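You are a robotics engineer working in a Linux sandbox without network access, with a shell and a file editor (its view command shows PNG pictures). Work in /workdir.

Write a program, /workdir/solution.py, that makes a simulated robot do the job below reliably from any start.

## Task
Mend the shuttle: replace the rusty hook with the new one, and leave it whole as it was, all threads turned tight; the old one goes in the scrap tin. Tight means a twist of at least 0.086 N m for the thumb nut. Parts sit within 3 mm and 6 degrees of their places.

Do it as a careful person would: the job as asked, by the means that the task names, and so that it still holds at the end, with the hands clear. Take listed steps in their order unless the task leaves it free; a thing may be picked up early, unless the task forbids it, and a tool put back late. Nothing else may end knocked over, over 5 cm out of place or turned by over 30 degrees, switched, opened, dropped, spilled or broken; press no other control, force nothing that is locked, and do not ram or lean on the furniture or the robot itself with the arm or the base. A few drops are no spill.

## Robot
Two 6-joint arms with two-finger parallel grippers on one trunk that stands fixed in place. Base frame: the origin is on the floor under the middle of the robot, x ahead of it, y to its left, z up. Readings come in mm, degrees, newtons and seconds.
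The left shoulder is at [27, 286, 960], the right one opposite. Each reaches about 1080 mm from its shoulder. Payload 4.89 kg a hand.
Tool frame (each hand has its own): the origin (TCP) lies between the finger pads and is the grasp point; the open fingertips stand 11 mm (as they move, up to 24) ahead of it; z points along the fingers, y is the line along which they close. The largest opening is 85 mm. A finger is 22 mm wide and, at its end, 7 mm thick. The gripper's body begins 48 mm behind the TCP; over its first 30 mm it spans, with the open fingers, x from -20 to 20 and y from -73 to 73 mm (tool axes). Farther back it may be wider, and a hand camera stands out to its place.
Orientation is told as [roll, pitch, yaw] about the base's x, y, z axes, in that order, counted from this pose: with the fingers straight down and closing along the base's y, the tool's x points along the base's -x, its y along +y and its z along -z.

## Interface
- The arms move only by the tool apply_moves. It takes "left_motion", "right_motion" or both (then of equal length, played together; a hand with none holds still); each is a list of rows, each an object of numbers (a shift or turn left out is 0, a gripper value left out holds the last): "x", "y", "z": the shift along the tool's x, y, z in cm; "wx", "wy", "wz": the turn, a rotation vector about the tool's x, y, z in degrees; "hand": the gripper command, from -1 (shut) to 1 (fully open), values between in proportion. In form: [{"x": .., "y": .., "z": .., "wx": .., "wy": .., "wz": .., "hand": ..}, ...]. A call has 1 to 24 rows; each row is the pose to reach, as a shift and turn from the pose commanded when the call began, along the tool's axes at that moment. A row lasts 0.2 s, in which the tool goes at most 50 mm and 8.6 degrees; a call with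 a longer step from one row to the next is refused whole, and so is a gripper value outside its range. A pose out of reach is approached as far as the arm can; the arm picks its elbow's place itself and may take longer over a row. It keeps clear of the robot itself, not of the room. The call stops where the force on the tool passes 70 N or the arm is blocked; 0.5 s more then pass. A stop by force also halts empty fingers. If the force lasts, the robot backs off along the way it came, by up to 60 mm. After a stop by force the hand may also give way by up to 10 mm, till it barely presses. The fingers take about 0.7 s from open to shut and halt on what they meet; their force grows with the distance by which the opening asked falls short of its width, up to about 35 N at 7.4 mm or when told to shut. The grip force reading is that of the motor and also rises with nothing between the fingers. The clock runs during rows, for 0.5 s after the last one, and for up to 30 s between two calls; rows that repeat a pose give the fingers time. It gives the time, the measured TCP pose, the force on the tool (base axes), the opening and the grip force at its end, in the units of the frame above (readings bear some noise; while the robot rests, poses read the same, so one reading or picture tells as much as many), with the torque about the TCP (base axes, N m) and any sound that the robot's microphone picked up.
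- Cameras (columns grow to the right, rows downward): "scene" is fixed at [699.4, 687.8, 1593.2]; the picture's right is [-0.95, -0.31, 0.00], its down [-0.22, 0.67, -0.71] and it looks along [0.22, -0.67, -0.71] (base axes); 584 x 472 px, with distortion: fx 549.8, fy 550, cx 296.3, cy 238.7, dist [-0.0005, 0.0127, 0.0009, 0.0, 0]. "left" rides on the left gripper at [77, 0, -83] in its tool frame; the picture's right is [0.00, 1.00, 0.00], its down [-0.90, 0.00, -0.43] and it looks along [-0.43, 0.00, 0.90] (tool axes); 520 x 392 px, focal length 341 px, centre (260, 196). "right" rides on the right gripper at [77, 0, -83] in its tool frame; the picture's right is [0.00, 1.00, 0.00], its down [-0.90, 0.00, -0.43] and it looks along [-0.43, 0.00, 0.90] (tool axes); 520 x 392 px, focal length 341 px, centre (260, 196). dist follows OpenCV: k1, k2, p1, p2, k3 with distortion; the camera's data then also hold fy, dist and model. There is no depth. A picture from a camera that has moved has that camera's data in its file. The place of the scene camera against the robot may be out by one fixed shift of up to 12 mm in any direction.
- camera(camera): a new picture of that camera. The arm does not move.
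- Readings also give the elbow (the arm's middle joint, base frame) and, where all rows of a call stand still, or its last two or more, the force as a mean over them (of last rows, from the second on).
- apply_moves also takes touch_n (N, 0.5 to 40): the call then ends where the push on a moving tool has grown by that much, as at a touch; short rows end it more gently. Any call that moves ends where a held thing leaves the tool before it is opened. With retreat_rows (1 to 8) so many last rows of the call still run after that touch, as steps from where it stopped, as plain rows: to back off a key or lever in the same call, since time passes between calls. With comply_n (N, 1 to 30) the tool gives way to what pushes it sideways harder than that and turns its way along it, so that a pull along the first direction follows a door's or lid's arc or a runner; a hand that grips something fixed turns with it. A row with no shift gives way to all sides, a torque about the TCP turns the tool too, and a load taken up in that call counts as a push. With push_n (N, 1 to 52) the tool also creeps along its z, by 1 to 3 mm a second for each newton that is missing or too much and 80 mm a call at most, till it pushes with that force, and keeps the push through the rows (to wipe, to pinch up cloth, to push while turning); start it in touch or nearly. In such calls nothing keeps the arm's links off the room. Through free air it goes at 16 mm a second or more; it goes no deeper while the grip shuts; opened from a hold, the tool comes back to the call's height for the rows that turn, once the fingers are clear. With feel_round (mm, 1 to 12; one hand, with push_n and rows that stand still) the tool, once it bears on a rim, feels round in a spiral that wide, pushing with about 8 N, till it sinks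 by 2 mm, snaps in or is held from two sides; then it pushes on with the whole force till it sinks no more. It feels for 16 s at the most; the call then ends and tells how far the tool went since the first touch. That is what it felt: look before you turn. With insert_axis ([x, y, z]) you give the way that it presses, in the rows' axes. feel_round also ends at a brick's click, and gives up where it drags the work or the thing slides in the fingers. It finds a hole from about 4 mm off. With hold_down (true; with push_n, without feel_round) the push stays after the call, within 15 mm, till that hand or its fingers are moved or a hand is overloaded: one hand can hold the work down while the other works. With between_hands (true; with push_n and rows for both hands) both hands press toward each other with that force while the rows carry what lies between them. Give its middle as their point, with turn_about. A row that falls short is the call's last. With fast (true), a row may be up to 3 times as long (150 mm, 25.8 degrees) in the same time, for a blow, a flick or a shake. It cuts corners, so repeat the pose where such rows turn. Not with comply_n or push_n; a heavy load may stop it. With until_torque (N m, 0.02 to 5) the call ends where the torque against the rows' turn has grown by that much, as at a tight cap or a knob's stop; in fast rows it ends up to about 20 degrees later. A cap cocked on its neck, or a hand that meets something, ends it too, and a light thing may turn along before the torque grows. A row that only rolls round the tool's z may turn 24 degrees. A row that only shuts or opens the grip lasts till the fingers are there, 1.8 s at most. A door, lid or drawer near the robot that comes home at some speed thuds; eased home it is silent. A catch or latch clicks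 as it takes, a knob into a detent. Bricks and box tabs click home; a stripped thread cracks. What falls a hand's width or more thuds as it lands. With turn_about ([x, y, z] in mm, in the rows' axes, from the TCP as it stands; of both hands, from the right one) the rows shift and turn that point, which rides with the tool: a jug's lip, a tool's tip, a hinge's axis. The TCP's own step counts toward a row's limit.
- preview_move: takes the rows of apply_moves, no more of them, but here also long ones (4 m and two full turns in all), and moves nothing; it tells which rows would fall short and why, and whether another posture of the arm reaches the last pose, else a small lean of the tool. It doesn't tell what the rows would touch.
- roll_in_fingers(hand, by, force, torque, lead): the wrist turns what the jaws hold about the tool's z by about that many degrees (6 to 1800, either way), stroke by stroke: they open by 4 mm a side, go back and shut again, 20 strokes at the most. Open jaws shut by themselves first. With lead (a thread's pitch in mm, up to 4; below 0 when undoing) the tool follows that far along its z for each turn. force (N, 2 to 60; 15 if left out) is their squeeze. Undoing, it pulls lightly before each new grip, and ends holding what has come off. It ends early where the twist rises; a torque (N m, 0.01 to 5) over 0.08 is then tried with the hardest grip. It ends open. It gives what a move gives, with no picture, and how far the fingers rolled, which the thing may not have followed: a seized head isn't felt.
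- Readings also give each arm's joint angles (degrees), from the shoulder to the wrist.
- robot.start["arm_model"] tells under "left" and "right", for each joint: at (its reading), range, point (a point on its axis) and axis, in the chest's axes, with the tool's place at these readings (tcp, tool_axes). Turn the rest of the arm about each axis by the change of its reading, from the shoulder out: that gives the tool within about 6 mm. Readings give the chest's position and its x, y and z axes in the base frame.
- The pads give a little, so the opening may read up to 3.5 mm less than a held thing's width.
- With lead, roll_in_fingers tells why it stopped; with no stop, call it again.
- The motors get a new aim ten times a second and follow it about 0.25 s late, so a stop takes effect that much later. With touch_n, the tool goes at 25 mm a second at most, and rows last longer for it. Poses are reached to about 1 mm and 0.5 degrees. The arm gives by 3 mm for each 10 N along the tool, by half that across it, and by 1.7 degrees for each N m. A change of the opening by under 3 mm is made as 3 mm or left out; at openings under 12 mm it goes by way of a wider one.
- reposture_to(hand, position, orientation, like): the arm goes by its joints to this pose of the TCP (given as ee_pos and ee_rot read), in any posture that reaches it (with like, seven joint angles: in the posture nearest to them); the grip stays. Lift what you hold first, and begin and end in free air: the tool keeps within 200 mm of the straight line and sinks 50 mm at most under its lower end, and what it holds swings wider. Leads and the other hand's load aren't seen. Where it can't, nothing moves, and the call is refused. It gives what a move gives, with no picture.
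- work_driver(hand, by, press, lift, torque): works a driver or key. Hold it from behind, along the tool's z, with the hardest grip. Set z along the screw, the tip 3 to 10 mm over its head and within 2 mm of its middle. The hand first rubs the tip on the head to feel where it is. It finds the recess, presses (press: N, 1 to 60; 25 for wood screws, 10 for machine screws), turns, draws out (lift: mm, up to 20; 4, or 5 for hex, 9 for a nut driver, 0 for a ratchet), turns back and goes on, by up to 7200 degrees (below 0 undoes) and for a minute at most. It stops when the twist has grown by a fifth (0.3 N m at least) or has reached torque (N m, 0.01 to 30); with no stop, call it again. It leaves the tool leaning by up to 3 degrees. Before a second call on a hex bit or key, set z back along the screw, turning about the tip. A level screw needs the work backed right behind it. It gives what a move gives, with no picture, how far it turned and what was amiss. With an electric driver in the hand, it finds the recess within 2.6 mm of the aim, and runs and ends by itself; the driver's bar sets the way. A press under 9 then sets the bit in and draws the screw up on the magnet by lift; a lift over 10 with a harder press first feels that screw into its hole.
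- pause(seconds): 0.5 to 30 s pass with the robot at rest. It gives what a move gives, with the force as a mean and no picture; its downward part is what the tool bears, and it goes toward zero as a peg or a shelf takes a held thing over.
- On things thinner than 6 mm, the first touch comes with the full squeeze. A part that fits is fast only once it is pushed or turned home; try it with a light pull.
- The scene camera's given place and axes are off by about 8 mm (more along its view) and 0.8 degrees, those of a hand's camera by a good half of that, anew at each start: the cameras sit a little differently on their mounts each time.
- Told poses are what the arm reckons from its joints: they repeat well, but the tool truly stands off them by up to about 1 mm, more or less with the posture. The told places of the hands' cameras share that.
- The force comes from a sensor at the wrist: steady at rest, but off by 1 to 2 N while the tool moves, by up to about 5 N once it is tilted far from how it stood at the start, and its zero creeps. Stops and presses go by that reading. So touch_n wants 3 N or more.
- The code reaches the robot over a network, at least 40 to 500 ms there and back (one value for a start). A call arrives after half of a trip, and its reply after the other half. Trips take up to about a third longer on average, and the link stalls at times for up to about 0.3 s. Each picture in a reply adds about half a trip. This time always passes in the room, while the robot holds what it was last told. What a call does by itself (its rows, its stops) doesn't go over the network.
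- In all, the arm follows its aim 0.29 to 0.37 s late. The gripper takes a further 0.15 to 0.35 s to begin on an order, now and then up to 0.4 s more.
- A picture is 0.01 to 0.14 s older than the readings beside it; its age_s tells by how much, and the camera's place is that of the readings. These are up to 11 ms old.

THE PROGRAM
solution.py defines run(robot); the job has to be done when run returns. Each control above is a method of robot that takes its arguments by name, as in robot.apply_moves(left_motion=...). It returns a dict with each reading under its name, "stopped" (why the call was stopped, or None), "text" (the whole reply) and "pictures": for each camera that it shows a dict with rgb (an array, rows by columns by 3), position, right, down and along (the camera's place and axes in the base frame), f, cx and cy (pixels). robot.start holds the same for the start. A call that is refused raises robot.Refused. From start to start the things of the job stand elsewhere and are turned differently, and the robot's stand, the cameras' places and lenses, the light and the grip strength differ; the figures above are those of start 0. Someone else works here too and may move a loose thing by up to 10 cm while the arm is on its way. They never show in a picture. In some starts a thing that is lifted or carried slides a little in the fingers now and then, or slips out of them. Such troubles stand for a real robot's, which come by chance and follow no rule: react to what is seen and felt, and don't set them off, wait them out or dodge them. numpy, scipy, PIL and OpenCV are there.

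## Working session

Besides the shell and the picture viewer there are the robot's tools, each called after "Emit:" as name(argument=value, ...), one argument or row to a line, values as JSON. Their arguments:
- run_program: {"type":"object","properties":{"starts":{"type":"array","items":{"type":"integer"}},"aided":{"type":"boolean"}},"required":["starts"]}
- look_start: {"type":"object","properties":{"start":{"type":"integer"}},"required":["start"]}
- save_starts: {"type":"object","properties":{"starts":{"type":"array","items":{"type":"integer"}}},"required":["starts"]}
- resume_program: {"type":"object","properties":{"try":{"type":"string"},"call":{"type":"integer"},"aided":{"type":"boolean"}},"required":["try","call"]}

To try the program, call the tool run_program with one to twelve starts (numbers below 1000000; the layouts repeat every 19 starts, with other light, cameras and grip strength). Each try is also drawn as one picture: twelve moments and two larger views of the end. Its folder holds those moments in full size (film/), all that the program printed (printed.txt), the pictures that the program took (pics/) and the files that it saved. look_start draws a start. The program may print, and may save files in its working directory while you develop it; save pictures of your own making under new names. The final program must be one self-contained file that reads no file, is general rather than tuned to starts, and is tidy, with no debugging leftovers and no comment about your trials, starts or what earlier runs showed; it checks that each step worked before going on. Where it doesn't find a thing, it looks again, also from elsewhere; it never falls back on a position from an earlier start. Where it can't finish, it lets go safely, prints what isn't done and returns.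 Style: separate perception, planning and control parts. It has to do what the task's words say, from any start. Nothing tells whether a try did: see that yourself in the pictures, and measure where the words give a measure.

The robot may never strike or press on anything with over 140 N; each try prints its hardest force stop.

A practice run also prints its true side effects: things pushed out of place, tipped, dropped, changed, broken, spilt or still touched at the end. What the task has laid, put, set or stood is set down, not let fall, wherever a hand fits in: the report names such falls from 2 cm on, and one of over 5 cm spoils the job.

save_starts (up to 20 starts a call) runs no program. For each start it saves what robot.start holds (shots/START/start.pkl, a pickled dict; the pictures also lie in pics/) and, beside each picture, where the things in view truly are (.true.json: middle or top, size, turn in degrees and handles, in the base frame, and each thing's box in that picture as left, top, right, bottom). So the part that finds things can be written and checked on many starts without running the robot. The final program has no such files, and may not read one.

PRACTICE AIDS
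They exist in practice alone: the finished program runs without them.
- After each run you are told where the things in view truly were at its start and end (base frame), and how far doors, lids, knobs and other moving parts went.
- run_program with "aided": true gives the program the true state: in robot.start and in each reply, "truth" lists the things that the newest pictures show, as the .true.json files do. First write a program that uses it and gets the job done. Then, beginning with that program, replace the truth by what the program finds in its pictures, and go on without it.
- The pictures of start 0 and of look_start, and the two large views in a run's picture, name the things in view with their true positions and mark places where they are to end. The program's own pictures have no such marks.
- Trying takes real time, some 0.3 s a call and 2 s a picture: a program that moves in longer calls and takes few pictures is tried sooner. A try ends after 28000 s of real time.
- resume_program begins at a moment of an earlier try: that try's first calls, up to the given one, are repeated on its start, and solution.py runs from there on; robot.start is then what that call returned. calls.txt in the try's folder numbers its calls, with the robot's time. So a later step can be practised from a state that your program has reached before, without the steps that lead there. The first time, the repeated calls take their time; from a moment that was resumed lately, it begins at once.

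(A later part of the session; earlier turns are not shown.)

```bash
cd /workdir; cat dev/inject.py dev/wrap.py dev/lib.py dev/t_loc.py dev/build.sh dev/ctx.sh dev/show.sh
```

```text
# ---- development: open the fingers on the way, to practise the recoveries ----
import random as _rnd
_inj={'armed':0,'gone':set(),'seen':[],'dropped':None,'rng':None}
_HAZ=1/14.
_play=Arm.play
def _play2(s,rows,**k):
    j=_st['job']
    if _inj['rng'] is None: _inj['rng']=_rnd.Random(str(s.link.robot.start['right_ee_pos'])+str(s.link.robot.start['pictures']['scene']['rgb'].sum()))
    if _inj['armed'] and j.held and not k.get('push_n') and 'x' in rows[0]:
        seat=j.bench.machine(j.held.part.seat.p)
        for i,r in enumerate(rows):
            at=s.tool*Pose(np.array([r['x'],r['y'],r['z']])*10); c=at(j.held.hold.p)
            free=np.hypot(*(c-seat)[:2])>5 or c[2]>j.bench.level+122
            if c[2]>j.bench.level+60 and free and _inj['rng'].random()<_HAZ:
                rows=[dict(q) for q in rows[:i+3]]
                for q in rows[max(i-1,0):]: q['hand']=min((s.width+7)/42.5-1,1)
                _inj['armed']-=1; _inj['dropped']=j.held.part; _inj['seen']=[]
                _play(s,rows,**k); _log('>> DROP',j.held.part.name,'at',np.round(j.bench.machine.inverse()(s.tool(j.held.hold.p))))
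                _play(s,[{'hand':min((s.width+7)/42.5-1,1)}]); _play(s,[{'hand':-1}]); j.check_grip(); return 'stopped: dropped'
    return _play(s,rows,**k)
Arm.play=_play2
_pic1=Arm.picture
def _pic2(s):
    r=_pic1(s); p=_inj['dropped']
    if p:
        c=[t for t in _st['truth'] if (p.name.split()[-1] in t['name'] if 'hook' not in p.name else t['name']==p.name) and ('case' in t['name'])==('case' in p.name) and 'centre' in t]
        c=[t for t in c if not any(o is not p and o.pose and 'nut' in o.name and 'nut' in p.name and np.linalg.norm(o.pose.p-t['centre'])<8 for o in _st['job'].bench.parts)]
        _inj['seen']+=c[:1]
    return r
Arm.picture=_pic2
_search=Handler.search
def _search2(s,part):
    if part is not _inj['dropped']: return _search(s,part)
    n0=_st['n']; err=None
    try: _search(s,part)
    except Failure as e: err=e
    t=_inj['seen'][-1] if _inj['seen'] else None; _inj['dropped']=None
    ok=bool(t and part.pose and np.linalg.norm(part.pose.p-t['centre'])<3)
    _log('>> LANDED',part.name,t and (np.round(s.bench.machine.inverse()(t['centre'])),t['tilt']),'found',ok,_ps(part.pose),'views',n0+1,_st['n'])
    if t and not ok:
        n0=_st['n']
        for vp in itertools.islice(viewpoints(s.bench,s.arm.side,np.array(t['centre']),80),3):
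            try: s.look_from(*vp)
            except Mishap: pass
        _log('>> EXTRA',part.name,t['centre'],t['tilt'],'views',n0+1,_st['n'])
    if err: raise err
Handler.search=_search2
_transfer3=Handler.transfer
def _transfer4(s,part,target,put):
    if part.name in _inj['gone']: return
    _inj['armed']=1
    try: _transfer3(s,part,target,put); _log('>> DONE',part.name)
    except Failure as e:
        _log('>> LOST',part.name,e); _inj['armed']=0
        if s.held: s.arm.move(s.arm.tool.shifted(-200*UP),GENTLE,touch_n=4); s.let_go(None)
        _inj['gone'].add(part.name); s.bench.parts.remove(part); part.seated=False
        for thing in s.bench.parts:
            if not thing.pose: _inj['gone'].add(thing.name)
        s.bench.parts[:]=[t for t in s.bench.parts if t.pose]
Handler.transfer=_transfer4


# ---- development wrapper ----
import pickle as _pk, time as _time, traceback as _tb
_f=open('log.txt','w'); np.set_printoptions(suppress=True,precision=1)
def _log(*a): print(*a,file=_f,flush=True)
_st={'n':0,'truth':[],'calls':0,'job':None}
def _ps(p): return 'None' if p is None else '%s y%.1f t%.0f'%(np.round(p.p,1),p.yaw,p.tilt)
_call=Link.call
def _call2(s,control,**k):
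    r=_call(s,control,**k); _st['calls']+=1
    side=k.get('hand') or ('left' if 'left_motion' in k else 'right'); R=s.reply
    ex=[l[:100] for l in R['text'].split('\n') if not l.startswith(('time_s','left_','right_','chest','left joints','right joints','stops so far')) and 'changed by as much' not in l]
    opt={a:b for a,b in k.items() if 'motion' not in a and a!='hand'}
    _log('      c%d %.0f %s %s %s w%.1f F%s T%.2f'%(_st['calls'],R['time_s'],side[0],R[side+'_ee_pos'],R[side+'_ee_rot'],R[side+'_width'],R[side+'_ft_force'],R[side+'_wrist_torque'][2]),opt or '',ex or '')
    return r
Link.call=_call2
def _picture(s):
    r=s.link.robot.camera(camera=s.side); _st['calls']+=1; _st['n']+=1; pic=dict(r['pictures'][s.side]); rgb=pic.pop('rgb')
    _st['truth']=r.get('truth',[]); j=_st['job']; b=j.bench
    st=dict(machine=(b.machine.p,b.machine.R),parts={p.name:(p.pose and (p.pose.p,p.pose.R),p.last and (p.last.p,p.last.R),p.seated) for p in b.parts},tall=[t.outline for t in b.tall],
            load=j.held and j.held.part.name,hold=j.held and (j.held.hold.p,j.held.hold.R),mount=(s.mount.p,s.mount.R),worker=b.worker)
    import sys; fr=sys._getframe(1); names=[]
    while fr:
        if fr.f_code.co_name in('calibrate','survey','look_at_shuttle','search','inspect','approach','carry','set_down','fit','align_beak'): names.append(fr.f_code.co_name)
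        fr=fr.f_back
    tag={'calibrate':'cal'}.get(names[0],names[0]) if names else 'x'
    _pk.dump(dict(pic=pic,side=s.side,p=s.tool.p,rpy=s.reading('ee_rot'),w=s.width,truth=_st['truth'],tag=tag,t=s.link.reply['time_s'],state=st),open('v%03d_%s.pkl'%(_st['n'],tag),'wb'))
    cv2.imwrite('v%03d_%s.png'%(_st['n'],tag),rgb[...,::-1]); _log('    v%03d %s c%d'%(_st['n'],tag,_st['calls']))
    return r['pictures'][s.side]
Arm.picture=_picture
def _true(part,near):
    c=[t for t in _st['truth'] if (part.name.split()[-1] in t['name'] if 'hook' not in part.name else t['name']==part.name) and ('case' in t['name'])==('case' in part.name) and 'centre' in t]
    if not c: return ''
    t=min(c,key=lambda t:np.linalg.norm(np.array(t['centre'])-near)); return '| true %s y%.0f t%s'%(t['centre'],wrap(t['yaw']+90),t.get('tilt'))
def _trace(name,fmt):
    f=globals()[name]
    def g(*a,**k):
        t=_time.process_time(); r=f(*a,**k); _log('   ',name,fmt(r,*a),'(%.1fs)'%(_time.process_time()-t)); return r
    globals()[name]=g
_trace('confirm',lambda r,v,b,p,*a:'%s %s sc %s %s'%(p.name,_ps(r),r and '%.2f'%rate([v],p.kind.shape,r,b.things(p)).score,_true(p,p.pose.p)))
_trace('leads',lambda r,v,b,p,*a:'%s %s %s'%(p.name,'; '.join('%s %.2f'%(_ps(s.pose),s.score) for s in r[:2]),_true(p,p.last.p)))
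_trace('locate',lambda r,v,f,b,p,*a:'%s %s %s'%(p.name,_ps(r and r.pose),r and '%.2f'%r.score))
_trace('measure_hold',lambda r,v,b,p,h:'%s %s -> %s world %s %s'%(p.name,np.round(h.p,1),r and np.round(r.p,1),_ps(r and v.tool*r),_true(p,v.tool.p)))
_trace('track_machine',lambda r,*a:_ps(r)+str([(t['centre'],t['yaw']) for t in _st['truth'] if 'machine' in t['name']]))
_trace('find_machine',lambda r,*a:_ps(r))
_trace('plan_grasp',lambda r,b,p,*a:'%s %s'%(p.name,r and (r.side,np.round(r.tool.p,1),np.round(posture(r.side,r.tool).angles),r.opening)))
_transfer=Handler.transfer
def _transfer2(s,part,landing,put): _log('== %s %s'%(part.name,landing.__name__)); return _transfer(s,part,landing,put)
Handler.transfer=_transfer2
_init=Handler.__init__
def _init2(s,robot): _init(s,robot); _st['job']=s
Handler.__init__=_init2
for _c in (Mishap,Failure):
    def _mk(c):
        def i(s,*a): Exception.__init__(s,*a); _log('!! %s %s'%(c.__name__,a))
        c.__init__=i
    _mk(_c)
_sink=Mender.sink
def _sink2(s,tool): _log('    sink to',_ps(tool)); r=_sink(s,tool); _log('    sunk',r,np.round(s.arm.tool.p-tool.p,1)); return r
Mender.sink=_sink2
_run=run
def run(robot):
    try: _run(robot)
    except Exception: _log(_tb.format_exc()); raise
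    _log('END')
import sys,glob,os; sys.path.insert(0,'/workdir/dev')
from ds import load,views as dsviews,tile,save
import pickle
for _f in sorted(glob.glob('/workdir/src/[a-z]_*.py')): exec(compile(open(_f).read(),_f,'exec'))
np.set_printoptions(suppress=True,precision=2,linewidth=170)
R0=np.diag([-1.,1,-1])
def pic(d): return dict(d['pic'],rgb=d['rgb'])
def toolpose(d): return Pose(d['p'],turn(*d['rpy'])@R0)
_m={}
def mount(run,side):
    f='/workdir/runs/%s/mount_%s.pkl'%(run,side)
    if (run,side) not in _m:
        if os.path.exists(f): _m[run,side]=Pose(*pickle.load(open(f,'rb')))
        else:
            ds=[d for d in map(load,sorted(glob.glob('/workdir/runs/%s/v*_cal.pkl'%run))) if d['side']==side]
            m=_m[run,side]=calibrate_mount([(pic(d),d['w']) for d in ds]); pickle.dump((m.p,m.R),open(f,'wb'))
    return _m[run,side]
def view(d,m=None): return View(pic(d),toolpose(d),d['w'],m or mount(d['file'].split('/')[3],d['side']))
def get(run,pat): return [load(f) for f in sorted(glob.glob('/workdir/runs/%s/v*_%s.pkl'%(run,pat)))]
RUNS=[r.split('/')[-1] for r in sorted(glob.glob('/workdir/runs/01[45]_start*'))]
def tpose(t): return Pose(t['centre'],turn(z=t['yaw']+90))
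def truth(d,name,near=None):
    c=[t for t in d['truth'] if name in t['name'] and 'centre' in t]; near=d['p'] if near is None else near
    return min(c,key=lambda t:np.linalg.norm(np.array(t['centre'][:2])-near[:2])) if c else None
def overlay(d,v,items,scale=3,box=None):
    box=box or (0,0,520,392); im=cv2.resize(d['rgb'][box[1]:box[3],box[0]:box[2]],None,fx=scale,fy=scale,interpolation=cv2.INTER_CUBIC)
    for k,(sh,po) in enumerate(items):
        pc=v.outline(sh,po,[it for j,it in enumerate(items) if j!=k],4)[0]
        for p in v.project(po(pc[:,0])):
            p=(p-box[:2]+0.5)*scale-0.5; cv2.circle(im,(int(p[0]*16),int(p[1]*16)),18,(0,255,0),-1,cv2.LINE_AA,4)
    return im
def around_px(v,p,h):
    u=v.project(np.array(p,float)).astype(int); u=np.clip(u,h,[520-h,392-h]); return (u[0]-h,u[1]-h,u[0]+h,u[1]+h)
def dm(m):
    return np.r_[m.p-CAMERA_MOUNT.p,Rotation.from_matrix(m.R@CAMERA_MOUNT.R.T).as_rotvec(degrees=True)]
K={'nut':(nut_kind(),'thumb nut'),'bobbin':(bobbin_kind(),'wound bobbin'),'case':(case_kind(),'bobbin case'),'new':(hook_kind('steel'),'new hook'),'old':(hook_kind('rust'),'rusty hook'),'ring':(ring_kind(),'race ring'),'cover':(cover_kind(),'shuttle cover')}
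def per_edge(v,sh,po,others=(),reach=2.5):
    out={}
    items=[('c',c) for c in sh.circles]+[('r',r) for r in sh.rods]
    for k,(t,e) in enumerate(items):
        s=Shape(sh.skin); s.solids=sh.solids; s.circles=[e] if t=='c' else []; s.rods=[e] if t=='r' else []
        eye=po.inverse()(v.camera.p); pc=s.edges(eye,3*v.mm_per_pixel(po.p)); pc=pc[v.shows(po(pc[:,0]),others)]
        if len(pc)<3: continue
        px,n=v.trace(po(pc)); q,st=v.snap(px,n,reach)
        if t=='c':
            c=np.array([0,e[2],e[1]]); d=unit(pc[:,0]-c); dr=((v.project(po(pc[:,0]+d*0.1))-px)*n).sum(1)/0.1; dz=((v.project(po(pc[:,0]+UP*0.1))-px)*n).sum(1)/0.1
            out['c r%.1f z%.1f y%.0f'%e]=np.c_[dr,dz,((q-px)*n).sum(1),st]
        else:
            d=pc[:,0]-(e[0]+e[1])/2 if e[2] and abs(e[0][0])+abs(e[1][0])==0 else pc[:,0].copy(); w=unit(e[1]-e[0]); d=d-np.outer(d@w,w); d[:,2]=0; d=unit(d)
            dr=((v.project(po(pc[:,0]+d*0.1))-px)*n).sum(1)/0.1; dz=((v.project(po(pc[:,0]+UP*0.1))-px)*n).sum(1)/0.1
            out['l %s %s'%(e[0],e[1])]=np.c_[dr,dz,((q-px)*n).sum(1),st]
    return out
def report(acc):
    for k,a in acc.items():
        a=np.concatenate(a); w=np.clip(a[:,3]/10,0,1); x=np.zeros(2)
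        for _ in range(8):
            W=w/(1+((a[:,2]-a[:,:2]@x)/0.5)**2); x=np.linalg.solve(a[:,:2].T@(a[:,:2]*W[:,None])+np.diag([1,len(a)*0.02]),a[:,:2].T@(W*a[:,2]))
        print('    ',k,'n',len(a),'dr,dz',x,'str %.0f'%np.median(a[:,3]),'mad %.2f'%np.median(abs(a[:,2]-a[:,:2]@x)))
def bench_from(d,S=None):
    """bench from the truth in a dumped view"""
    b=Bench(); T=d['truth']
    m=[t for t in T if 'machine' in t['name']]
    b.machine=Pose(np.array(m[0]['centre'])-[69,-140,67],turn(z=m[0]['yaw']+90)) if m else Pose(S)
    nuts=list(b.nuts)
    for t in T:
        n=t['name']
        p={'shuttle cover':b.cover,'bobbin case':b.case,'wound bobbin':b.bobbin,'race ring':b.ring,'rusty hook':b.old_hook,'new hook':b.new_hook}.get(n)
        if n=='thumb nut': p=nuts.pop() if t['centre'][1]>b.machine.p[1] and len(nuts)>1 else nuts.pop(0)
        if n=='scrap tin': b.tin.pose=Pose(np.array(t['top'])+[0,0,7] if 'top' in t else t['centre'],turn(z=t['yaw']+90))
        if p:
            po=Pose(t['centre'],turn(x=180 if t['tilt']>170 else 0,z=t['yaw']+90))
            if p in (b.old_hook,b.new_hook): po.p[2]+=0.5
            b.place(p,po)
    return b
def runS(run): return np.array(truth(get(run,'surveyR')[0],'cover')['centre'])-[0,0,110]
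def part_of(b,kind,near):
    c={'cover':[b.cover],'case':[b.case],'bobbin':[b.bobbin],'ring':[b.ring],'old':[b.old_hook],'new':[b.new_hook],'nut':b.nuts}[kind]
    c=[p for p in c if p.pose]
    return min(c,key=lambda p:np.linalg.norm(p.pose.p[:2]-near[:2])) if c else None
def dump(run,n): return load(glob.glob('/workdir/runs/%s/v%03d_*.pkl'%(run,n))[0])
def state(d):
    """bench and view as the program had them"""
    s=d['state']; b=Bench(); b.machine=Pose(*s['machine']); b.worker=s['worker']
    b.parts=[p for p in b.parts if p.name in s['parts']]
    for p in b.parts:
        po,la,se=s['parts'][p.name]; p.pose=po and Pose(*po); p.last=la and Pose(*la); p.seated=se
    b.tall=[Prism(o,740,1010) for o in s['tall']]
    return b,view(d,Pose(*s['mount']))
def byname(b,n): return [p for p in b.parts if p.name==n][0]
exec(open('/workdir/dev/lib.py').read())
import time
def ps(p): return 'None' if p is None else '%s y%.0f t%.0f'%(np.round(p.p,1),p.yaw,p.tilt)
def tr(ds,part):
    c=[t for d in ds for t in d['truth'] if (part.name.split()[-1] in t['name'] if 'hook' not in part.name else t['name']==part.name) and ('case' in t['name'])==('case' in part.name) and 'centre' in t]
    return c
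def case(run,ns,name,show=None):
    ds=[dump(run,n) for n in ns]; b,_=state(ds[0]); vs=[state(d)[1] for d in ds]; p=byname(b,name); p.last=p.last or p.pose; p.pose=None; p.seated=False
    c=[t for t in tr(ds,p) if not any(o.pose and 'nut' in o.name and 'nut' in name and np.linalg.norm(o.pose.p-t['centre'])<8 for o in b.parts)]
    t0=time.process_time(); f=[leads(v,b,p) for v in vs]; t1=time.process_time(); r=locate(vs,f,b,p); t2=time.process_time()
    t=c[0] if c else None
    print(run,ns,name,'true',t and (b.machine.inverse()(t['centre']).round(),t['tilt']),'got',r and ('err %s t%.0f sc %.2f e%.2f c%.2f sh%.2f'%(t and (r.pose.p-t['centre']).round(1),r.pose.tilt,r.score,r.edges,r.colour,r.shown)),'%.0f+%.0fs'%(t1-t0,t2-t1),flush=True)
    if show is not None and r:
        for d,v in zip(ds,vs): show.append(overlay(d,v,[(p.kind.shape,r.pose)],3,around_px(v,t['centre'] if t else r.pose.p,70)))
    return b,p,r,vs
if __name__=='__main__':
    ims=[]
    for run,ns,name in (('020_start2',(19,20),'bobbin case'),('020_start2',(39,40),'outer thumb nut'),('020_start2',(66,67),'race ring'),('020_start2',(66,67,68),'race ring')): case(run,ns,name,ims)
    save(tile(ims,4))
#!/bin/bash
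# build.sh [extra dev files...] ; with "clean" builds the final program
cd /workdir
if [ "$1" = clean ]; then cat src/[a-z]_*.py > solution.py; else cat src/[a-z]_*.py dev/wrap.py "$@" > solution.py; fi
python -m py_compile solution.py && wc -l solution.py
#!/bin/bash
# ctx.sh run [before] [after] : context around mishaps
grep -n -B${2:-12} -A${3:-8} '^!!' /workdir/runs/$1/log.txt | sed -e 's/np.float64//g' -e 's/array//g' -e 's/  */ /g' -e 's/stopped in row [0-9]* ([a-z]* hand): /STOP /' | cut -c1-210
#!/bin/bash
# show.sh run from to
sed -n "$2,$3p" /workdir/runs/$1/log.txt | sed -e 's/np.float64//g' -e 's/array//g' -e 's/  */ /g' -e 's/stopped in row [0-9]* ([a-z]* hand): /STOP /' -e "s/'//g" -e 's/, /,/g' | cut -c1-${4:-200}
```

```bash
cd /workdir; for s in 3 6 8 9 10 11 12 13 14 16 17 18; do echo "== $s"; grep '^>>\|^!!' runs/021_start$s/log.txt | cut -c1-220; done
```

```text
== 3
>> DROP cover at [  0.  -0. 149.]
!! Mishap ("it isn't between the fingers",)
>> LANDED cover (array([  0.,  -1., 110.]), 0) found True [744.2 -99.2 851.6] y0.1 t0 views 12 13
>> DONE cover
>> DONE bobbin case
>> DROP bobbin at [ -0.   0. 136.]
!! Mishap ("it isn't between the fingers",)
>> LANDED bobbin (array([ -0.,  -1., 115.]), 0) found True [744.5 -98.9 855.4] y-0.1 t0 views 23 25
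>> DONE bobbin
>> DROP inner thumb nut at [ -0. -39. 136.]
!! Mishap ("it isn't between the fingers",)
>> LANDED inner thumb nut (array([  0., -40., 118.]), 0) found True [ 745.  -136.9  858.4] y99.5 t0 views 30 31
>> DONE inner thumb nut
>> DROP outer thumb nut at [ -1. 115. 132.]
!! Mishap ("it isn't between the fingers",)
>> LANDED outer thumb nut (array([  0., 105.,   6.]), 0) found True [744.4   7.2 745.8] y99.6 t0 views 36 37
>> DONE outer thumb nut
>> DROP race ring at [-76.   0. 133.]
!! Mishap ("it isn't between the fingers",)
>> LANDED race ring (array([ -2.,  -2., 114.]), 12) found True [742.7 -99.8 854.4] y3.5 t12 views 43 45
!! Failure ("the shuttle isn't to be seen",)
>> LOST race ring the shuttle isn't to be seen
!! Failure ("the shuttle isn't to be seen",)
>> LOST rusty hook the shuttle isn't to be seen
!! Failure ("the shuttle isn't to be seen",)
>> LOST new hook the shuttle isn't to be seen
!! Failure ("the shuttle isn't to be seen",)
>> LOST outer thumb nut the shuttle isn't to be seen
!! Failure ("the shuttle isn't to be seen",)
>> LOST inner thumb nut the shuttle isn't to be seen
!! Failure ("the shuttle isn't to be seen",)
>> LOST bobbin the shuttle isn't to be seen
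!! Failure ("the shuttle isn't to be seen",)
>> LOST bobbin case the shuttle isn't to be seen
!! Failure ("the shuttle isn't to be seen",)
>> LOST cover the shuttle isn't to be seen
== 6
>> DROP cover at [  0.  -0. 148.]
!! Mishap ("it isn't between the fingers",)
>> LANDED cover (array([  0.,   0., 112.]), 0) found True [645.  -99.9 849.6] y-0.5 t0 views 12 13
>> DONE cover
>> DROP bobbin case at [ -1.  -0. 138.]
!! Mishap ("it isn't between the fingers",)
>> LANDED bobbin case (array([ -0.,   0., 119.]), 0) found True [645.4 -99.7 855.8] y-0.4 t0 views 20 21
>> DONE bobbin case
>> DONE bobbin
>> DROP inner thumb nut at [-77.  97.  85.]
!! Mishap ("it isn't between the fingers",)
>> LANDED inner thumb nut (array([-24., 109.,   7.]), 0) found True [620.3   8.5 744.3] y22.9 t0 views 29 31
>> DONE inner thumb nut
>> DROP outer thumb nut at [-86. 115.  85.]
!! Mishap ("it isn't between the fingers",)
>> LANDED outer thumb nut (array([-53., 114.,   7.]), 0) found True [591.7  13.8 744.3] y56.7 t0 views 37 38
>> DONE outer thumb nut
>> DONE race ring
>> DROP rusty hook at [  0. 115. 138.]
!! Mishap ("it isn't between the fingers",)
>> LANDED rusty hook (array([-8., 52.,  8.]), 0) found False [637.1 -50.3 734.5] y179.9 t170 views 47 49
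>> EXTRA rusty hook [637.0, -49.0, 747.0] 0 views 50 51
!! Failure ('no hand can get at the rusty hook',)
>> LOST rusty hook no hand can get at the rusty hook
!! Failure ("the new hook isn't to be seen",)
== 8
>> DONE cover
>> DROP bobbin case at [ -1. 115. 138.]
!! Mishap ("it isn't between the fingers",)
>> LANDED bobbin case (array([  2., 113.,   9.]), 0) found True [794.5  65.  746.3] y-6.1 t0 views 17 18
>> DONE bobbin case
>> DONE bobbin
!! Mishap ("it isn't between the fingers",)
>> DROP inner thumb nut at [  2. 113.  82.]
!! Mishap ("it isn't between the fingers",)
>> LANDED inner thumb nut (array([  1., 115.,   7.]), 0) found True [794.5  66.8 744.3] y22.9 t0 views 31 32
>> DONE inner thumb nut
>> DROP outer thumb nut at [ -1. 115.  85.]
!! Mishap ("it isn't between the fingers",)
>> LANDED outer thumb nut (array([ -1., 114.,   7.]), 0) found True [792.3  66.  744.3] y100.2 t0 views 37 38
>> DONE outer thumb nut
>> DROP race ring at [  0.  -0. 134.]
!! Mishap ("it isn't between the fingers",)
>> LANDED race ring (array([  1.,  -1., 104.]), 0) found True [794.1 -49.2 841.7] y-0.1 t0 views 44 45
!! Mishap ("it isn't between the fingers",)
>> DONE race ring
>> DROP rusty hook at [  0.  -0. 137.]
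!! Mishap ("it isn't between the fingers",)
>> LANDED rusty hook (array([  1.,  -1., 102.]), 0) found False [794.2 -48.9 831.1] y-179.7 t177 views 53 54
>> EXTRA rusty hook [795.0, -50.0, 841.0] 0 views 55 54
!! Failure ('no hand can get at the rusty hook',)
>> LOST rusty hook no hand can get at the rusty hook
!! Mishap ("it isn't between the fingers",)
!! Mishap ("it isn't between the fingers",)
!! Failure ('no hand can get at the new hook',)
>> LOST new hook no hand can get at the new hook
>> DROP race ring at [-152.    1.  134.]
!! Mishap ("it isn't between the fingers",)
>> LANDED race ring (array([-152.,   -1.,   12.]), 9) found True [641.5 -49.1 750.1] y9.4 t9 views 76 77
>> DONE race ring
>> DONE outer thumb nut
>> DROP inner thumb nut at [  0.   1. 136.]
!! Mishap ("it isn't between the fingers",)
>> LANDED inner thumb nut (array([ 49., 257.,   7.]), 180) found False [793.4 -11.5 852.7] y-21.6 t2 views 85 87
>> EXTRA inner thumb nut [839.0, 208.0, 746.0] 180 views 88 90
!! Failure ('no hand can get at the inner thumb nut',)
>> LOST inner thumb nut no hand can get at the inner thumb nut
>> DONE bobbin
>> DROP bobbin case at [  0.   0. 139.]
!! Mishap ("it isn't between the fingers",)
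>> LANDED bobbin case (array([  2.,  36., 116.]), 0) found True [793.8 -11.4 853. ] y5.5 t9 views 95 96
>> DONE bobbin case
>> DROP cover at [-153.   -0.  169.]
!! Mishap ("it isn't between the fingers",)
>> LANDED cover (array([-173.,  -22.,   21.]), 0) found True [620.  -73.6 758.8] y15.2 t0 views 101 102
>> DONE cover
== 9
>> DROP cover at [  1.   0. 156.]
!! Mishap ("it isn't between the fingers",)
>> LANDED cover (array([ -0.,  -0., 111.]), 0) found True [794.7 -99.8 851. ] y-0.1 t0 views 12 13
>> DONE cover
>> DROP bobbin case at [  0. 115.  87.]
!! Mishap ("it isn't between the fingers",)
>> LANDED bobbin case (array([ -9., 120.,   8.]), 0) found True [786.5  20.3 747.6] y-4.6 t0 views 20 21
>> DONE bobbin case
>> DROP bobbin at [ -0.  77. 136.]
!! Mishap ("it isn't between the fingers",)
>> LANDED bobbin (array([ -2.,  18., 114.]), 7) found False [919.1  49.1 749.6] y12.6 t41 views 27 29
>> EXTRA bobbin [793.0, -82.0, 854.0] 7 views 30 32
!! Failure ('no hand can get at the bobbin',)
>> LOST bobbin no hand can get at the bobbin
>> DROP inner thumb nut at [ -0. -38. 136.]
!! Mishap ("it isn't between the fingers",)
>> LANDED inner thumb nut (array([ -0., -38., 118.]), 0) found True [ 795.4 -137.9  858.1] y89.3 t0 views 35 36
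!! Mishap ("it can't be brought there",)
!! Mishap ("it can't be brought there",)
!! Mishap ("it can't be brought there",)
!! Mishap ("it can't be brought there",)
!! Mishap ("it can't be brought there",)
!! Mishap ("it can't be brought there",)
!! Mishap ("it can't be brought there",)
!! Mishap ("it can't be brought there",)
!! Mishap ("it can't be brought there",)
!! Failure ("the inner thumb nut couldn't be put in its place",)
>> LOST inner thumb nut the inner thumb nut couldn't be put in its place
>> DROP outer thumb nut at [-81.  44. 131.]
!! Mishap ("it isn't between the fingers",)
>> LANDED outer thumb nut (array([-2., 97.,  8.]), 90) found True [793.1  -3.1 747.1] y-82.8 t90 views 39 41
!! Failure ('no hand can get at the outer thumb nut',)
>> LOST outer thumb nut no hand can get at the outer thumb nut
>> DONE race ring
>> DROP rusty hook at [  0.  -1. 137.]
!! Mishap ("it isn't between the fingers",)
>> LANDED rusty hook (array([ -0.,   0., 101.]), 0) found False [ 795.2 -100.   832.5] y-180.0 t177 views 47 48
>> EXTRA rusty hook [795.0, -100.0, 841.0] 0 views 49 48
!! Failure ('no hand can get at the rusty hook',)
>> LOST rusty hook no hand can get at the rusty hook
!! Failure ("the new hook isn't to be seen",)
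== 10
>> DROP cover at [  0.   0. 168.]
!! Mishap ("it isn't between the fingers",)
>> LANDED cover (array([  0.,   0., 111.]), 0) found True [ 744.4 -150.8  850.8] y-0.2 t0 views 12 13
>> DONE cover
>> DROP bobbin case at [  0. 115.  53.]
!! Mishap ("it isn't between the fingers",)
>> LANDED bobbin case (array([  0., 115.,   9.]), 0) found True [745.  -35.3 747. ] y-15.4 t0 views 20 21
>> DONE bobbin case
>> DROP bobbin at [  1. 115.  50.]
!! Mishap ("it isn't between the fingers",)
>> LANDED bobbin (array([-29., 115.,   7.]), 0) found True [715.9 -35.2 745.5] y22.6 t0 views 27 28
>> DONE bobbin
>> DROP inner thumb nut at [ -0. -38. 136.]
!! Mishap ("it isn't between the fingers",)
>> LANDED inner thumb nut (array([  0., -38., 119.]), 0) found True [ 745.1 -188.3  857. ] y89.1 t0 views 34 35
>> DONE inner thumb nut
>> DROP outer thumb nut at [-38. 115.  92.]
!! Mishap ("it isn't between the fingers",)
>> LANDED outer thumb nut (array([ -5., 114.,   7.]), 0) found True [740.6 -36.1 745. ] y80.7 t0 views 40 41
>> DONE outer thumb nut
>> DONE race ring
>> DROP rusty hook at [  0.  -0. 130.]
!! Mishap ("it isn't between the fingers",)
>> LANDED rusty hook (array([  0.,   0., 102.]), 0) found False [ 744.7 -150.3  831.7] y-179.8 t176 views 50 51
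>> EXTRA rusty hook [745.0, -150.0, 841.0] 0 views 52 51
!! Failure ('no hand can get at the rusty hook',)
>> LOST rusty hook no hand can get at the rusty hook
!! Failure ("the new hook isn't to be seen",)
== 11
>> DROP cover at [  1.  -1. 145.]
!! Mishap ("it isn't between the fingers",)
>> LANDED cover (array([ -0.,  -0., 111.]), 0) found True [695.3 -49.4 850.8] y2.1 t0 views 12 13
>> DONE cover
>> DROP bobbin case at [ -0. 116. 138.]
!! Mishap ("it isn't between the fingers",)
>> LANDED bobbin case (array([  9., 206.,   8.]), 180) found True [703.9 156.6 747.7] y122.2 t180 views 20 21
!! Failure ('no hand can get at the bobbin case',)
>> LOST bobbin case no hand can get at the bobbin case
>> DROP bobbin at [ -0.   0. 133.]
!! Mishap ("it isn't between the fingers",)
>> LANDED bobbin (array([ -0.,  -0., 115.]), 0) found True [694.8 -49.7 855.2] y0.0 t0 views 24 25
>> DONE bobbin
>> DROP inner thumb nut at [ -1. -38. 132.]
!! Mishap ("it isn't between the fingers",)
>> LANDED inner thumb nut (array([ -0., -38., 118.]), 0) found True [695.4 -87.8 857.2] y99.8 t0 views 30 31
>> DONE inner thumb nut
>> DROP outer thumb nut at [-153.  115.   86.]
!! Mishap ("it isn't between the fingers",)
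>> LANDED outer thumb nut (array([-133.,  114.,    6.]), 0) found True [562.5  64.8 745.7] y22.6 t0 views 36 37
>> DONE outer thumb nut
>> DROP race ring at [-96.  -0. 134.]
!! Mishap ("it isn't between the fingers",)
>> LANDED race ring (array([-41.,  -1., 107.]), 10) found True [654.4 -51.1 847. ] y3.0 t10 views 43 48
!! Failure ('no hand can get at the race ring',)
>> LOST race ring no hand can get at the race ring
!! Mishap ('the fingers met something',)
!! Mishap ('the fingers met something',)
!! Mishap ('the fingers met something',)
!! Mishap ('the fingers met something',)
!! Mishap ('the fingers met something',)
!! Mishap ('the fingers met something',)
!! Mishap ('the fingers met something',)
!! Mishap ('the fingers met something',)
!! Mishap ('the fingers met something',)
!! Mishap ('the fingers met something',)
!! Failure ("the rusty hook couldn't be put in its place",)
>> LOST rusty hook the rusty hook couldn't be put in its place
!! Failure ("the new hook isn't to be seen",)
== 12
>> DROP cover at [-134.   -0.  168.]
!! Mishap ("it isn't between the fingers",)
>> LANDED cover (array([-123.,  -45.,   29.]), 90) found True [622.5 -95.3 768.7] y-153.1 t90 views 12 14
!! Failure ('no hand can get at the cover',)
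>> LOST cover no hand can get at the cover
>> DROP bobbin case at [  1. 115.  87.]
!! Mishap ("it isn't between the fingers",)
>> LANDED bobbin case (array([  2., 114.,  10.]), 12) found True [746.7  64.3 750.3] y-9.7 t9 views 19 20
>> DONE bobbin case
>> DROP bobbin at [  0.  -0. 136.]
!! Mishap ("it isn't between the fingers",)
>> LANDED bobbin (array([ -0.,  -0., 115.]), 0) found True [745.3 -50.1 855.5] y0.0 t0 views 26 28
>> DONE bobbin
>> DROP inner thumb nut at [  0. -38. 135.]
!! Mishap ("it isn't between the fingers",)
>> LANDED inner thumb nut (array([  0., -38., 118.]), 0) found True [745.3 -87.9 858.4] y98.8 t0 views 33 34
>> DONE inner thumb nut
>> DROP outer thumb nut at [-50. 114.  85.]
!! Mishap ("it isn't between the fingers",)
>> LANDED outer thumb nut (array([-22., 114.,   6.]), 0) found True [722.8  64.2 745.9] y80.3 t0 views 39 40
>> DONE outer thumb nut
>> DROP race ring at [-133.    0.  134.]
!! Mishap ("it isn't between the fingers",)
!! Failure ("the race ring isn't to be seen",)
>> LANDED race ring (array([-105.,  -41.,    6.]), 175) found False None views 46 60
>> EXTRA race ring [640.0, -91.0, 746.0] 175 views 61 63
>> LOST race ring the race ring isn't to be seen
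>> DROP rusty hook at [ -0.  76. 137.]
!! Mishap ("it isn't between the fingers",)
>> LANDED rusty hook (array([  2.,  15., 117.]), 45) found False [745.4 -41.9 850.5] y-173.2 t135 views 65 66
>> EXTRA rusty hook [747.0, -35.0, 857.0] 45 views 67 69
>> DONE rusty hook
>> DROP new hook at [  0. 115.  61.]
!! Mishap ("it isn't between the fingers",)
>> LANDED new hook (array([  1., 115.,   7.]), 0) found True [746.   65.  747.9] y27.1 t0 views 81 82
>> DONE new hook
>> DROP outer thumb nut at [  0. 115. 112.]
!! Mishap ("it isn't between the fingers",)
>> LANDED outer thumb nut (array([  1., 114.,   6.]), 0) found True [745.9  64.7 745.9] y112.6 t0 views 87 88
!! Mishap ("it doesn't stay where it was seen",)
!! Mishap ("it doesn't stay where it was seen",)
!! Mishap ("it doesn't stay where it was seen",)
!! Mishap ("it doesn't stay where it was seen",)
>> DONE outer thumb nut
>> DONE inner thumb nut
>> DROP bobbin at [  0. 115. 136.]
!! Mishap ("it isn't between the fingers",)
>> LANDED bobbin (array([ 12., 289.,   9.]), 90) found False [592.3 119.2 751.9] y22.3 t9 views 130 136
>> EXTRA bobbin [757.0, 239.0, 749.0] 90 views 137 139
!! Failure ('no hand can get at the bobbin',)
>> LOST bobbin no hand can get at the bobbin
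>> DONE bobbin case
== 13
>> DROP cover at [ -0.  -0. 168.]
!! Mishap ("it isn't between the fingers",)
>> LANDED cover (array([  0.,  -0., 109.]), 0) found True [ 745.2 -149.   852.7] y1.2 t0 views 12 14
>> DONE cover
>> DROP bobbin case at [  1. 115.  36.]
!! Mishap ("it isn't between the fingers",)
>> LANDED bobbin case (array([ -2., 117.,   7.]), 0) found True [744.3 -30.4 748.3] y5.4 t0 views 21 22
>> DONE bobbin case
>> DONE bobbin
>> DROP inner thumb nut at [  0. 115. 135.]
!! Mishap ("it isn't between the fingers",)
>> LANDED inner thumb nut (array([ 1., 77.,  5.]), 0) found True [747.3 -70.7 747.2] y89.4 t8 views 31 33
>> DONE inner thumb nut
>> DONE outer thumb nut
>> DROP race ring at [ -1.   0. 130.]
!! Mishap ("it isn't between the fingers",)
>> LANDED race ring (array([ -0.,  -1., 102.]), 0) found True [ 745.4 -148.7  843.8] y0.1 t0 views 42 43
>> DONE race ring
>> DONE rusty hook
>> DROP new hook at [  0. 115. 121.]
!! Mishap ("it isn't between the fingers",)
>> LANDED new hook (array([ -1., 112.,   6.]), 0) found True [744.6 -35.4 748.3] y-0.5 t0 views 56 57
>> DONE new hook
>> DROP race ring at [ -0.   0. 127.]
!! Mishap ("it isn't between the fingers",)
>> LANDED race ring (array([  2.,  -0., 112.]), 12) found True [ 748.3 -148.5  854.5] y6.5 t9 views 63 65
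!! Mishap ("it isn't between the fingers",)
!! Failure ("the race ring isn't to be seen",)
>> LOST race ring the race ring isn't to be seen
!! Failure ('no hand can get at the outer thumb nut',)
>> LOST outer thumb nut no hand can get at the outer thumb nut
>> DROP inner thumb nut at [ -0. 115. 136.]
!! Mishap ("it isn't between the fingers",)
>> LANDED inner thumb nut (array([  0., 114.,   5.]), 0) found True [746.  -33.7 746.3] y112.2 t0 views 87 88
!! Mishap ("it doesn't stay where it was seen",)
!! Mishap ("it doesn't stay where it was seen",)
!! Mishap ("it doesn't stay where it was seen",)
!! Mishap ("it doesn't stay where it was seen",)
!! Mishap ("it doesn't stay where it was seen",)
!! Mishap ("it doesn't stay where it was seen",)
!! Mishap ("it doesn't stay where it was seen",)
!! Mishap ("it doesn't stay where it was seen",)
!! Mishap ("it doesn't stay where it was seen",)
!! Failure ("the inner thumb nut couldn't be put in its place",)
>> LOST inner thumb nut the inner thumb nut couldn't be put in its place
!! Mishap ("it doesn't go into its seat",)
>> DROP bobbin at [ -1.  -0. 135.]
!! Mishap ("it isn't between the fingers",)
>> LANDED bobbin (array([ -2.,  -1., 114.]), 0) found True [ 744.5 -149.7  855.8] y22.0 t0 views 164 166
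!! Failure ("the shuttle isn't to be seen",)
>> LOST bobbin the shuttle isn't to be seen
!! Failure ("the shuttle isn't to be seen",)
>> LOST bobbin case the shuttle isn't to be seen
!! Failure ("the shuttle isn't to be seen",)
>> LOST cover the shuttle isn't to be seen
== 14
>> DROP cover at [-153.    0.  169.]
!! Mishap ("it isn't between the fingers",)
>> LANDED cover (array([-189.,   28.,   20.]), 0) found True [505.7 -72.3 759.8] y-7.4 t0 views 12 13
>> DONE cover
>> DONE bobbin case
>> DROP bobbin at [ -0.   0. 129.]
!! Mishap ("it isn't between the fingers",)
>> LANDED bobbin (array([  0.,  -0., 116.]), 0) found True [ 694.4 -100.2  854.4] y0.2 t0 views 24 26
>> DONE bobbin
>> DROP inner thumb nut at [  1.  38. 136.]
!! Mishap ("it isn't between the fingers",)
>> LANDED inner thumb nut (array([ -1., -15., 115.]), 10) found True [ 694.1 -116.   851.9] y100.0 t0 views 31 32
>> DONE inner thumb nut
>> DROP outer thumb nut at [ -0.  95. 132.]
!! Mishap ("it isn't between the fingers",)
>> LANDED outer thumb nut (array([  7., 102.,   7.]), 0) found True [701.9   1.9 744.9] y99.8 t0 views 38 39
>> DONE outer thumb nut
>> DROP race ring at [-152.    0.  135.]
!! Mishap ("it isn't between the fingers",)
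>> LANDED race ring (array([-167.,   -5.,    5.]), 0) found True [ 527.7 -105.7  743.4] y6.0 t0 views 45 46
>> DONE race ring
>> DONE rusty hook
!! Failure ("the new hook isn't to be seen",)
== 16
>> DROP cover at [  0.   0. 141.]
!! Mishap ("it isn't between the fingers",)
>> LANDED cover (array([  0.,  -0., 111.]), 0) found True [ 845.2 -100.5  850.9] y0.9 t0 views 12 14
>> DONE cover
>> DROP bobbin case at [  1.  77. 138.]
!! Mishap ("it isn't between the fingers",)
>> LANDED bobbin case (array([  1.,  18., 127.]), 4) found True [845.7 -82.2 867.1] y-1.7 t4 views 21 23
>> DONE bobbin case
>> DONE bobbin
>> DROP inner thumb nut at [ -0.  77. 135.]
!! Mishap ("it isn't between the fingers",)
>> LANDED inner thumb nut (array([ -6.,  20., 115.]), 90) found False [845.1 -61.9 853.3] y89.5 t0 views 32 33
>> EXTRA inner thumb nut [839.0, -80.0, 855.0] 90 views 34 36
!! Failure ('no hand can get at the inner thumb nut',)
>> LOST inner thumb nut no hand can get at the inner thumb nut
>> DROP outer thumb nut at [-90. 115.  92.]
!! Mishap ("it isn't between the fingers",)
!! Failure ("the outer thumb nut isn't to be seen",)
>> LANDED outer thumb nut (array([-45., 120.,  12.]), 90) found False None views 39 65
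>> EXTRA outer thumb nut [800.0, 20.0, 752.0] 90 views 66 68
>> LOST outer thumb nut the outer thumb nut isn't to be seen
>> DONE race ring
>> DROP rusty hook at [ -0.  -0. 138.]
!! Mishap ("it isn't between the fingers",)
>> LANDED rusty hook (array([  0.,  -0., 101.]), 0) found False [ 844.8 -100.1  833.3] y-179.7 t177 views 73 74
>> EXTRA rusty hook [845.0, -100.0, 841.0] 0 views 75 74
!! Failure ('no hand can get at the rusty hook',)
>> LOST rusty hook no hand can get at the rusty hook
!! Failure ('no hand can get at the new hook',)
>> LOST new hook no hand can get at the new hook
>> DONE race ring
>> DROP bobbin at [ -1.   0. 136.]
!! Mishap ("it isn't between the fingers",)
>> LANDED bobbin (array([-18.,  41.,   9.]), 90) found False [867.2 141.6 751. ] y-124.6 t119 views 85 91
>> EXTRA bobbin [827.0, -59.0, 749.0] 90 views 92 93
!! Failure ('no hand can get at the bobbin',)
>> LOST bobbin no hand can get at the bobbin
>> DROP bobbin case at [  1. 115. 137.]
!! Mishap ("it isn't between the fingers",)
>> LANDED bobbin case (array([  3., 116.,  12.]), 0) found True [847.4  15.4 751.3] y0.4 t0 views 95 96
>> DONE bobbin case
>> DONE cover
== 17
>> DROP cover at [ -0.  -0. 160.]
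!! Mishap ("it isn't between the fingers",)
>> LANDED cover (array([  0.,  -0., 112.]), 0) found True [745.  -50.  850.6] y0.1 t0 views 12 13
>> DONE cover
>> DROP bobbin case at [ -1. 115. 139.]
!! Mishap ("it isn't between the fingers",)
>> LANDED bobbin case (array([-0., 91.,  8.]), 0) found True [745.2  40.6 747.3] y6.3 t0 views 20 21
>> DONE bobbin case
>> DONE bobbin
>> DROP inner thumb nut at [ -0. -38. 136.]
!! Mishap ("it isn't between the fingers",)
>> LANDED inner thumb nut (array([  0., -38., 118.]), 0) found True [744.9 -88.4 857.8] y100.3 t0 views 30 31
>> DONE inner thumb nut
>> DROP outer thumb nut at [-153.   40.  132.]
!! Mishap ("it isn't between the fingers",)
>> LANDED outer thumb nut (array([-148.,   40.,    6.]), 0) found True [597.  -10.1 745.3] y22.6 t0 views 36 37
>> DONE outer thumb nut
>> DROP race ring at [-58.  -0. 134.]
!! Mishap ("it isn't between the fingers",)
>> LANDED race ring (array([-31.,  -0.,  98.]), 42) found True [713.8 -51.1 838.2] y-3.5 t43 views 43 45
!! Failure ('no hand can get at the race ring',)
>> LOST race ring no hand can get at the race ring
!! Mishap ('the fingers met something',)
!! Failure ('no hand can get at the rusty hook',)
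>> LOST rusty hook no hand can get at the rusty hook
!! Failure ("the new hook isn't to be seen",)
== 18
>> DROP cover at [  0.   0. 148.]
!! Mishap ("it isn't between the fingers",)
>> LANDED cover (array([  1.,  -0., 112.]), 0) found True [794.1 -50.  850.4] y-0.7 t0 views 12 13
>> DONE cover
>> DROP bobbin case at [ -0. 115.  88.]
!! Mishap ("it isn't between the fingers",)
>> LANDED bobbin case (array([ -0., 115.,   9.]), 0) found True [793.6  65.  746.6] y-6.2 t0 views 20 21
>> DONE bobbin case
>> DONE bobbin
>> DROP inner thumb nut at [ -1. 115. 136.]
!! Mishap ("it isn't between the fingers",)
>> LANDED inner thumb nut (array([ -0., 116.,   7.]), 0) found True [793.4  67.1 744.6] y99.9 t0 views 30 31
>> DONE inner thumb nut
>> DROP outer thumb nut at [ -1. 115. 131.]
!! Mishap ("it isn't between the fingers",)
>> LANDED outer thumb nut (array([ 0., 99.,  7.]), 0) found True [793.   49.3 744.6] y100.5 t0 views 40 41
>> DONE outer thumb nut
>> DROP race ring at [-153.   -1.  134.]
!! Mishap ("it isn't between the fingers",)
>> LANDED race ring (array([-127.,    0.,    5.]), 0) found True [667.4 -49.8 743.1] y2.9 t0 views 47 48
!! Mishap ("it isn't between the fingers",)
>> DONE race ring
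>> DONE rusty hook
!! Failure ('no hand can get at the new hook',)
>> LOST new hook no hand can get at the new hook
>> DROP race ring at [-153.    0.  134.]
!! Mishap ("it isn't between the fingers",)
>> LANDED race ring (array([-152.,   -1.,   12.]), 9) found True [641.  -50.2 750. ] y8.2 t9 views 69 70
>> DONE race ring
>> DROP outer thumb nut at [ -0.  57. 132.]
!! Mishap ("it isn't between the fingers",)
>> LANDED outer thumb nut (array([  2., 101.,   7.]), 0) found True [792.4  51.  744.6] y113.4 t0 views 75 76
>> DONE outer thumb nut
>> DROP inner thumb nut at [  1. 115. 119.]
!! Mishap ("it isn't between the fingers",)
>> LANDED inner thumb nut (array([  1., 114.,   7.]), 0) found True [792.3  64.6 744.6] y113.4 t0 views 84 85
>> DONE inner thumb nut
>> DROP bobbin at [  1.  -1. 136.]
!! Mishap ("it isn't between the fingers",)
>> LANDED bobbin (array([  1.,  35., 126.]), 0) found True [794.4 -14.1 864.1] y23.4 t0 views 90 92
!! Mishap ("it isn't in its seat",)
!! Failure ('no hand can get at the bobbin',)
>> LOST bobbin no hand can get at the bobbin
>> DROP bobbin case at [  1.  -0. 137.]
!! Mishap ("it isn't between the fingers",)
>> LANDED bobbin case (array([-12., 106.,   9.]), 0) found False [819.3 -16.8 830.7] y31.3 t100 views 104 106
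>> EXTRA bobbin case [781.0, 56.0, 748.0] 0 views 107 109
!! Failure ('no hand can get at the bobbin case',)
>> LOST bobbin case no hand can get at the bobbin case
>> DROP cover at [-76.   0. 164.]
!! Mishap ("it isn't between the fingers",)
>> LANDED cover (array([-132.,   -0.,   21.]), 0) found True [660.6 -51.1 759.1] y-0.0 t0 views 111 112
!! Failure ('no hand can get at the cover',)
>> LOST cover no hand can get at the cover
```

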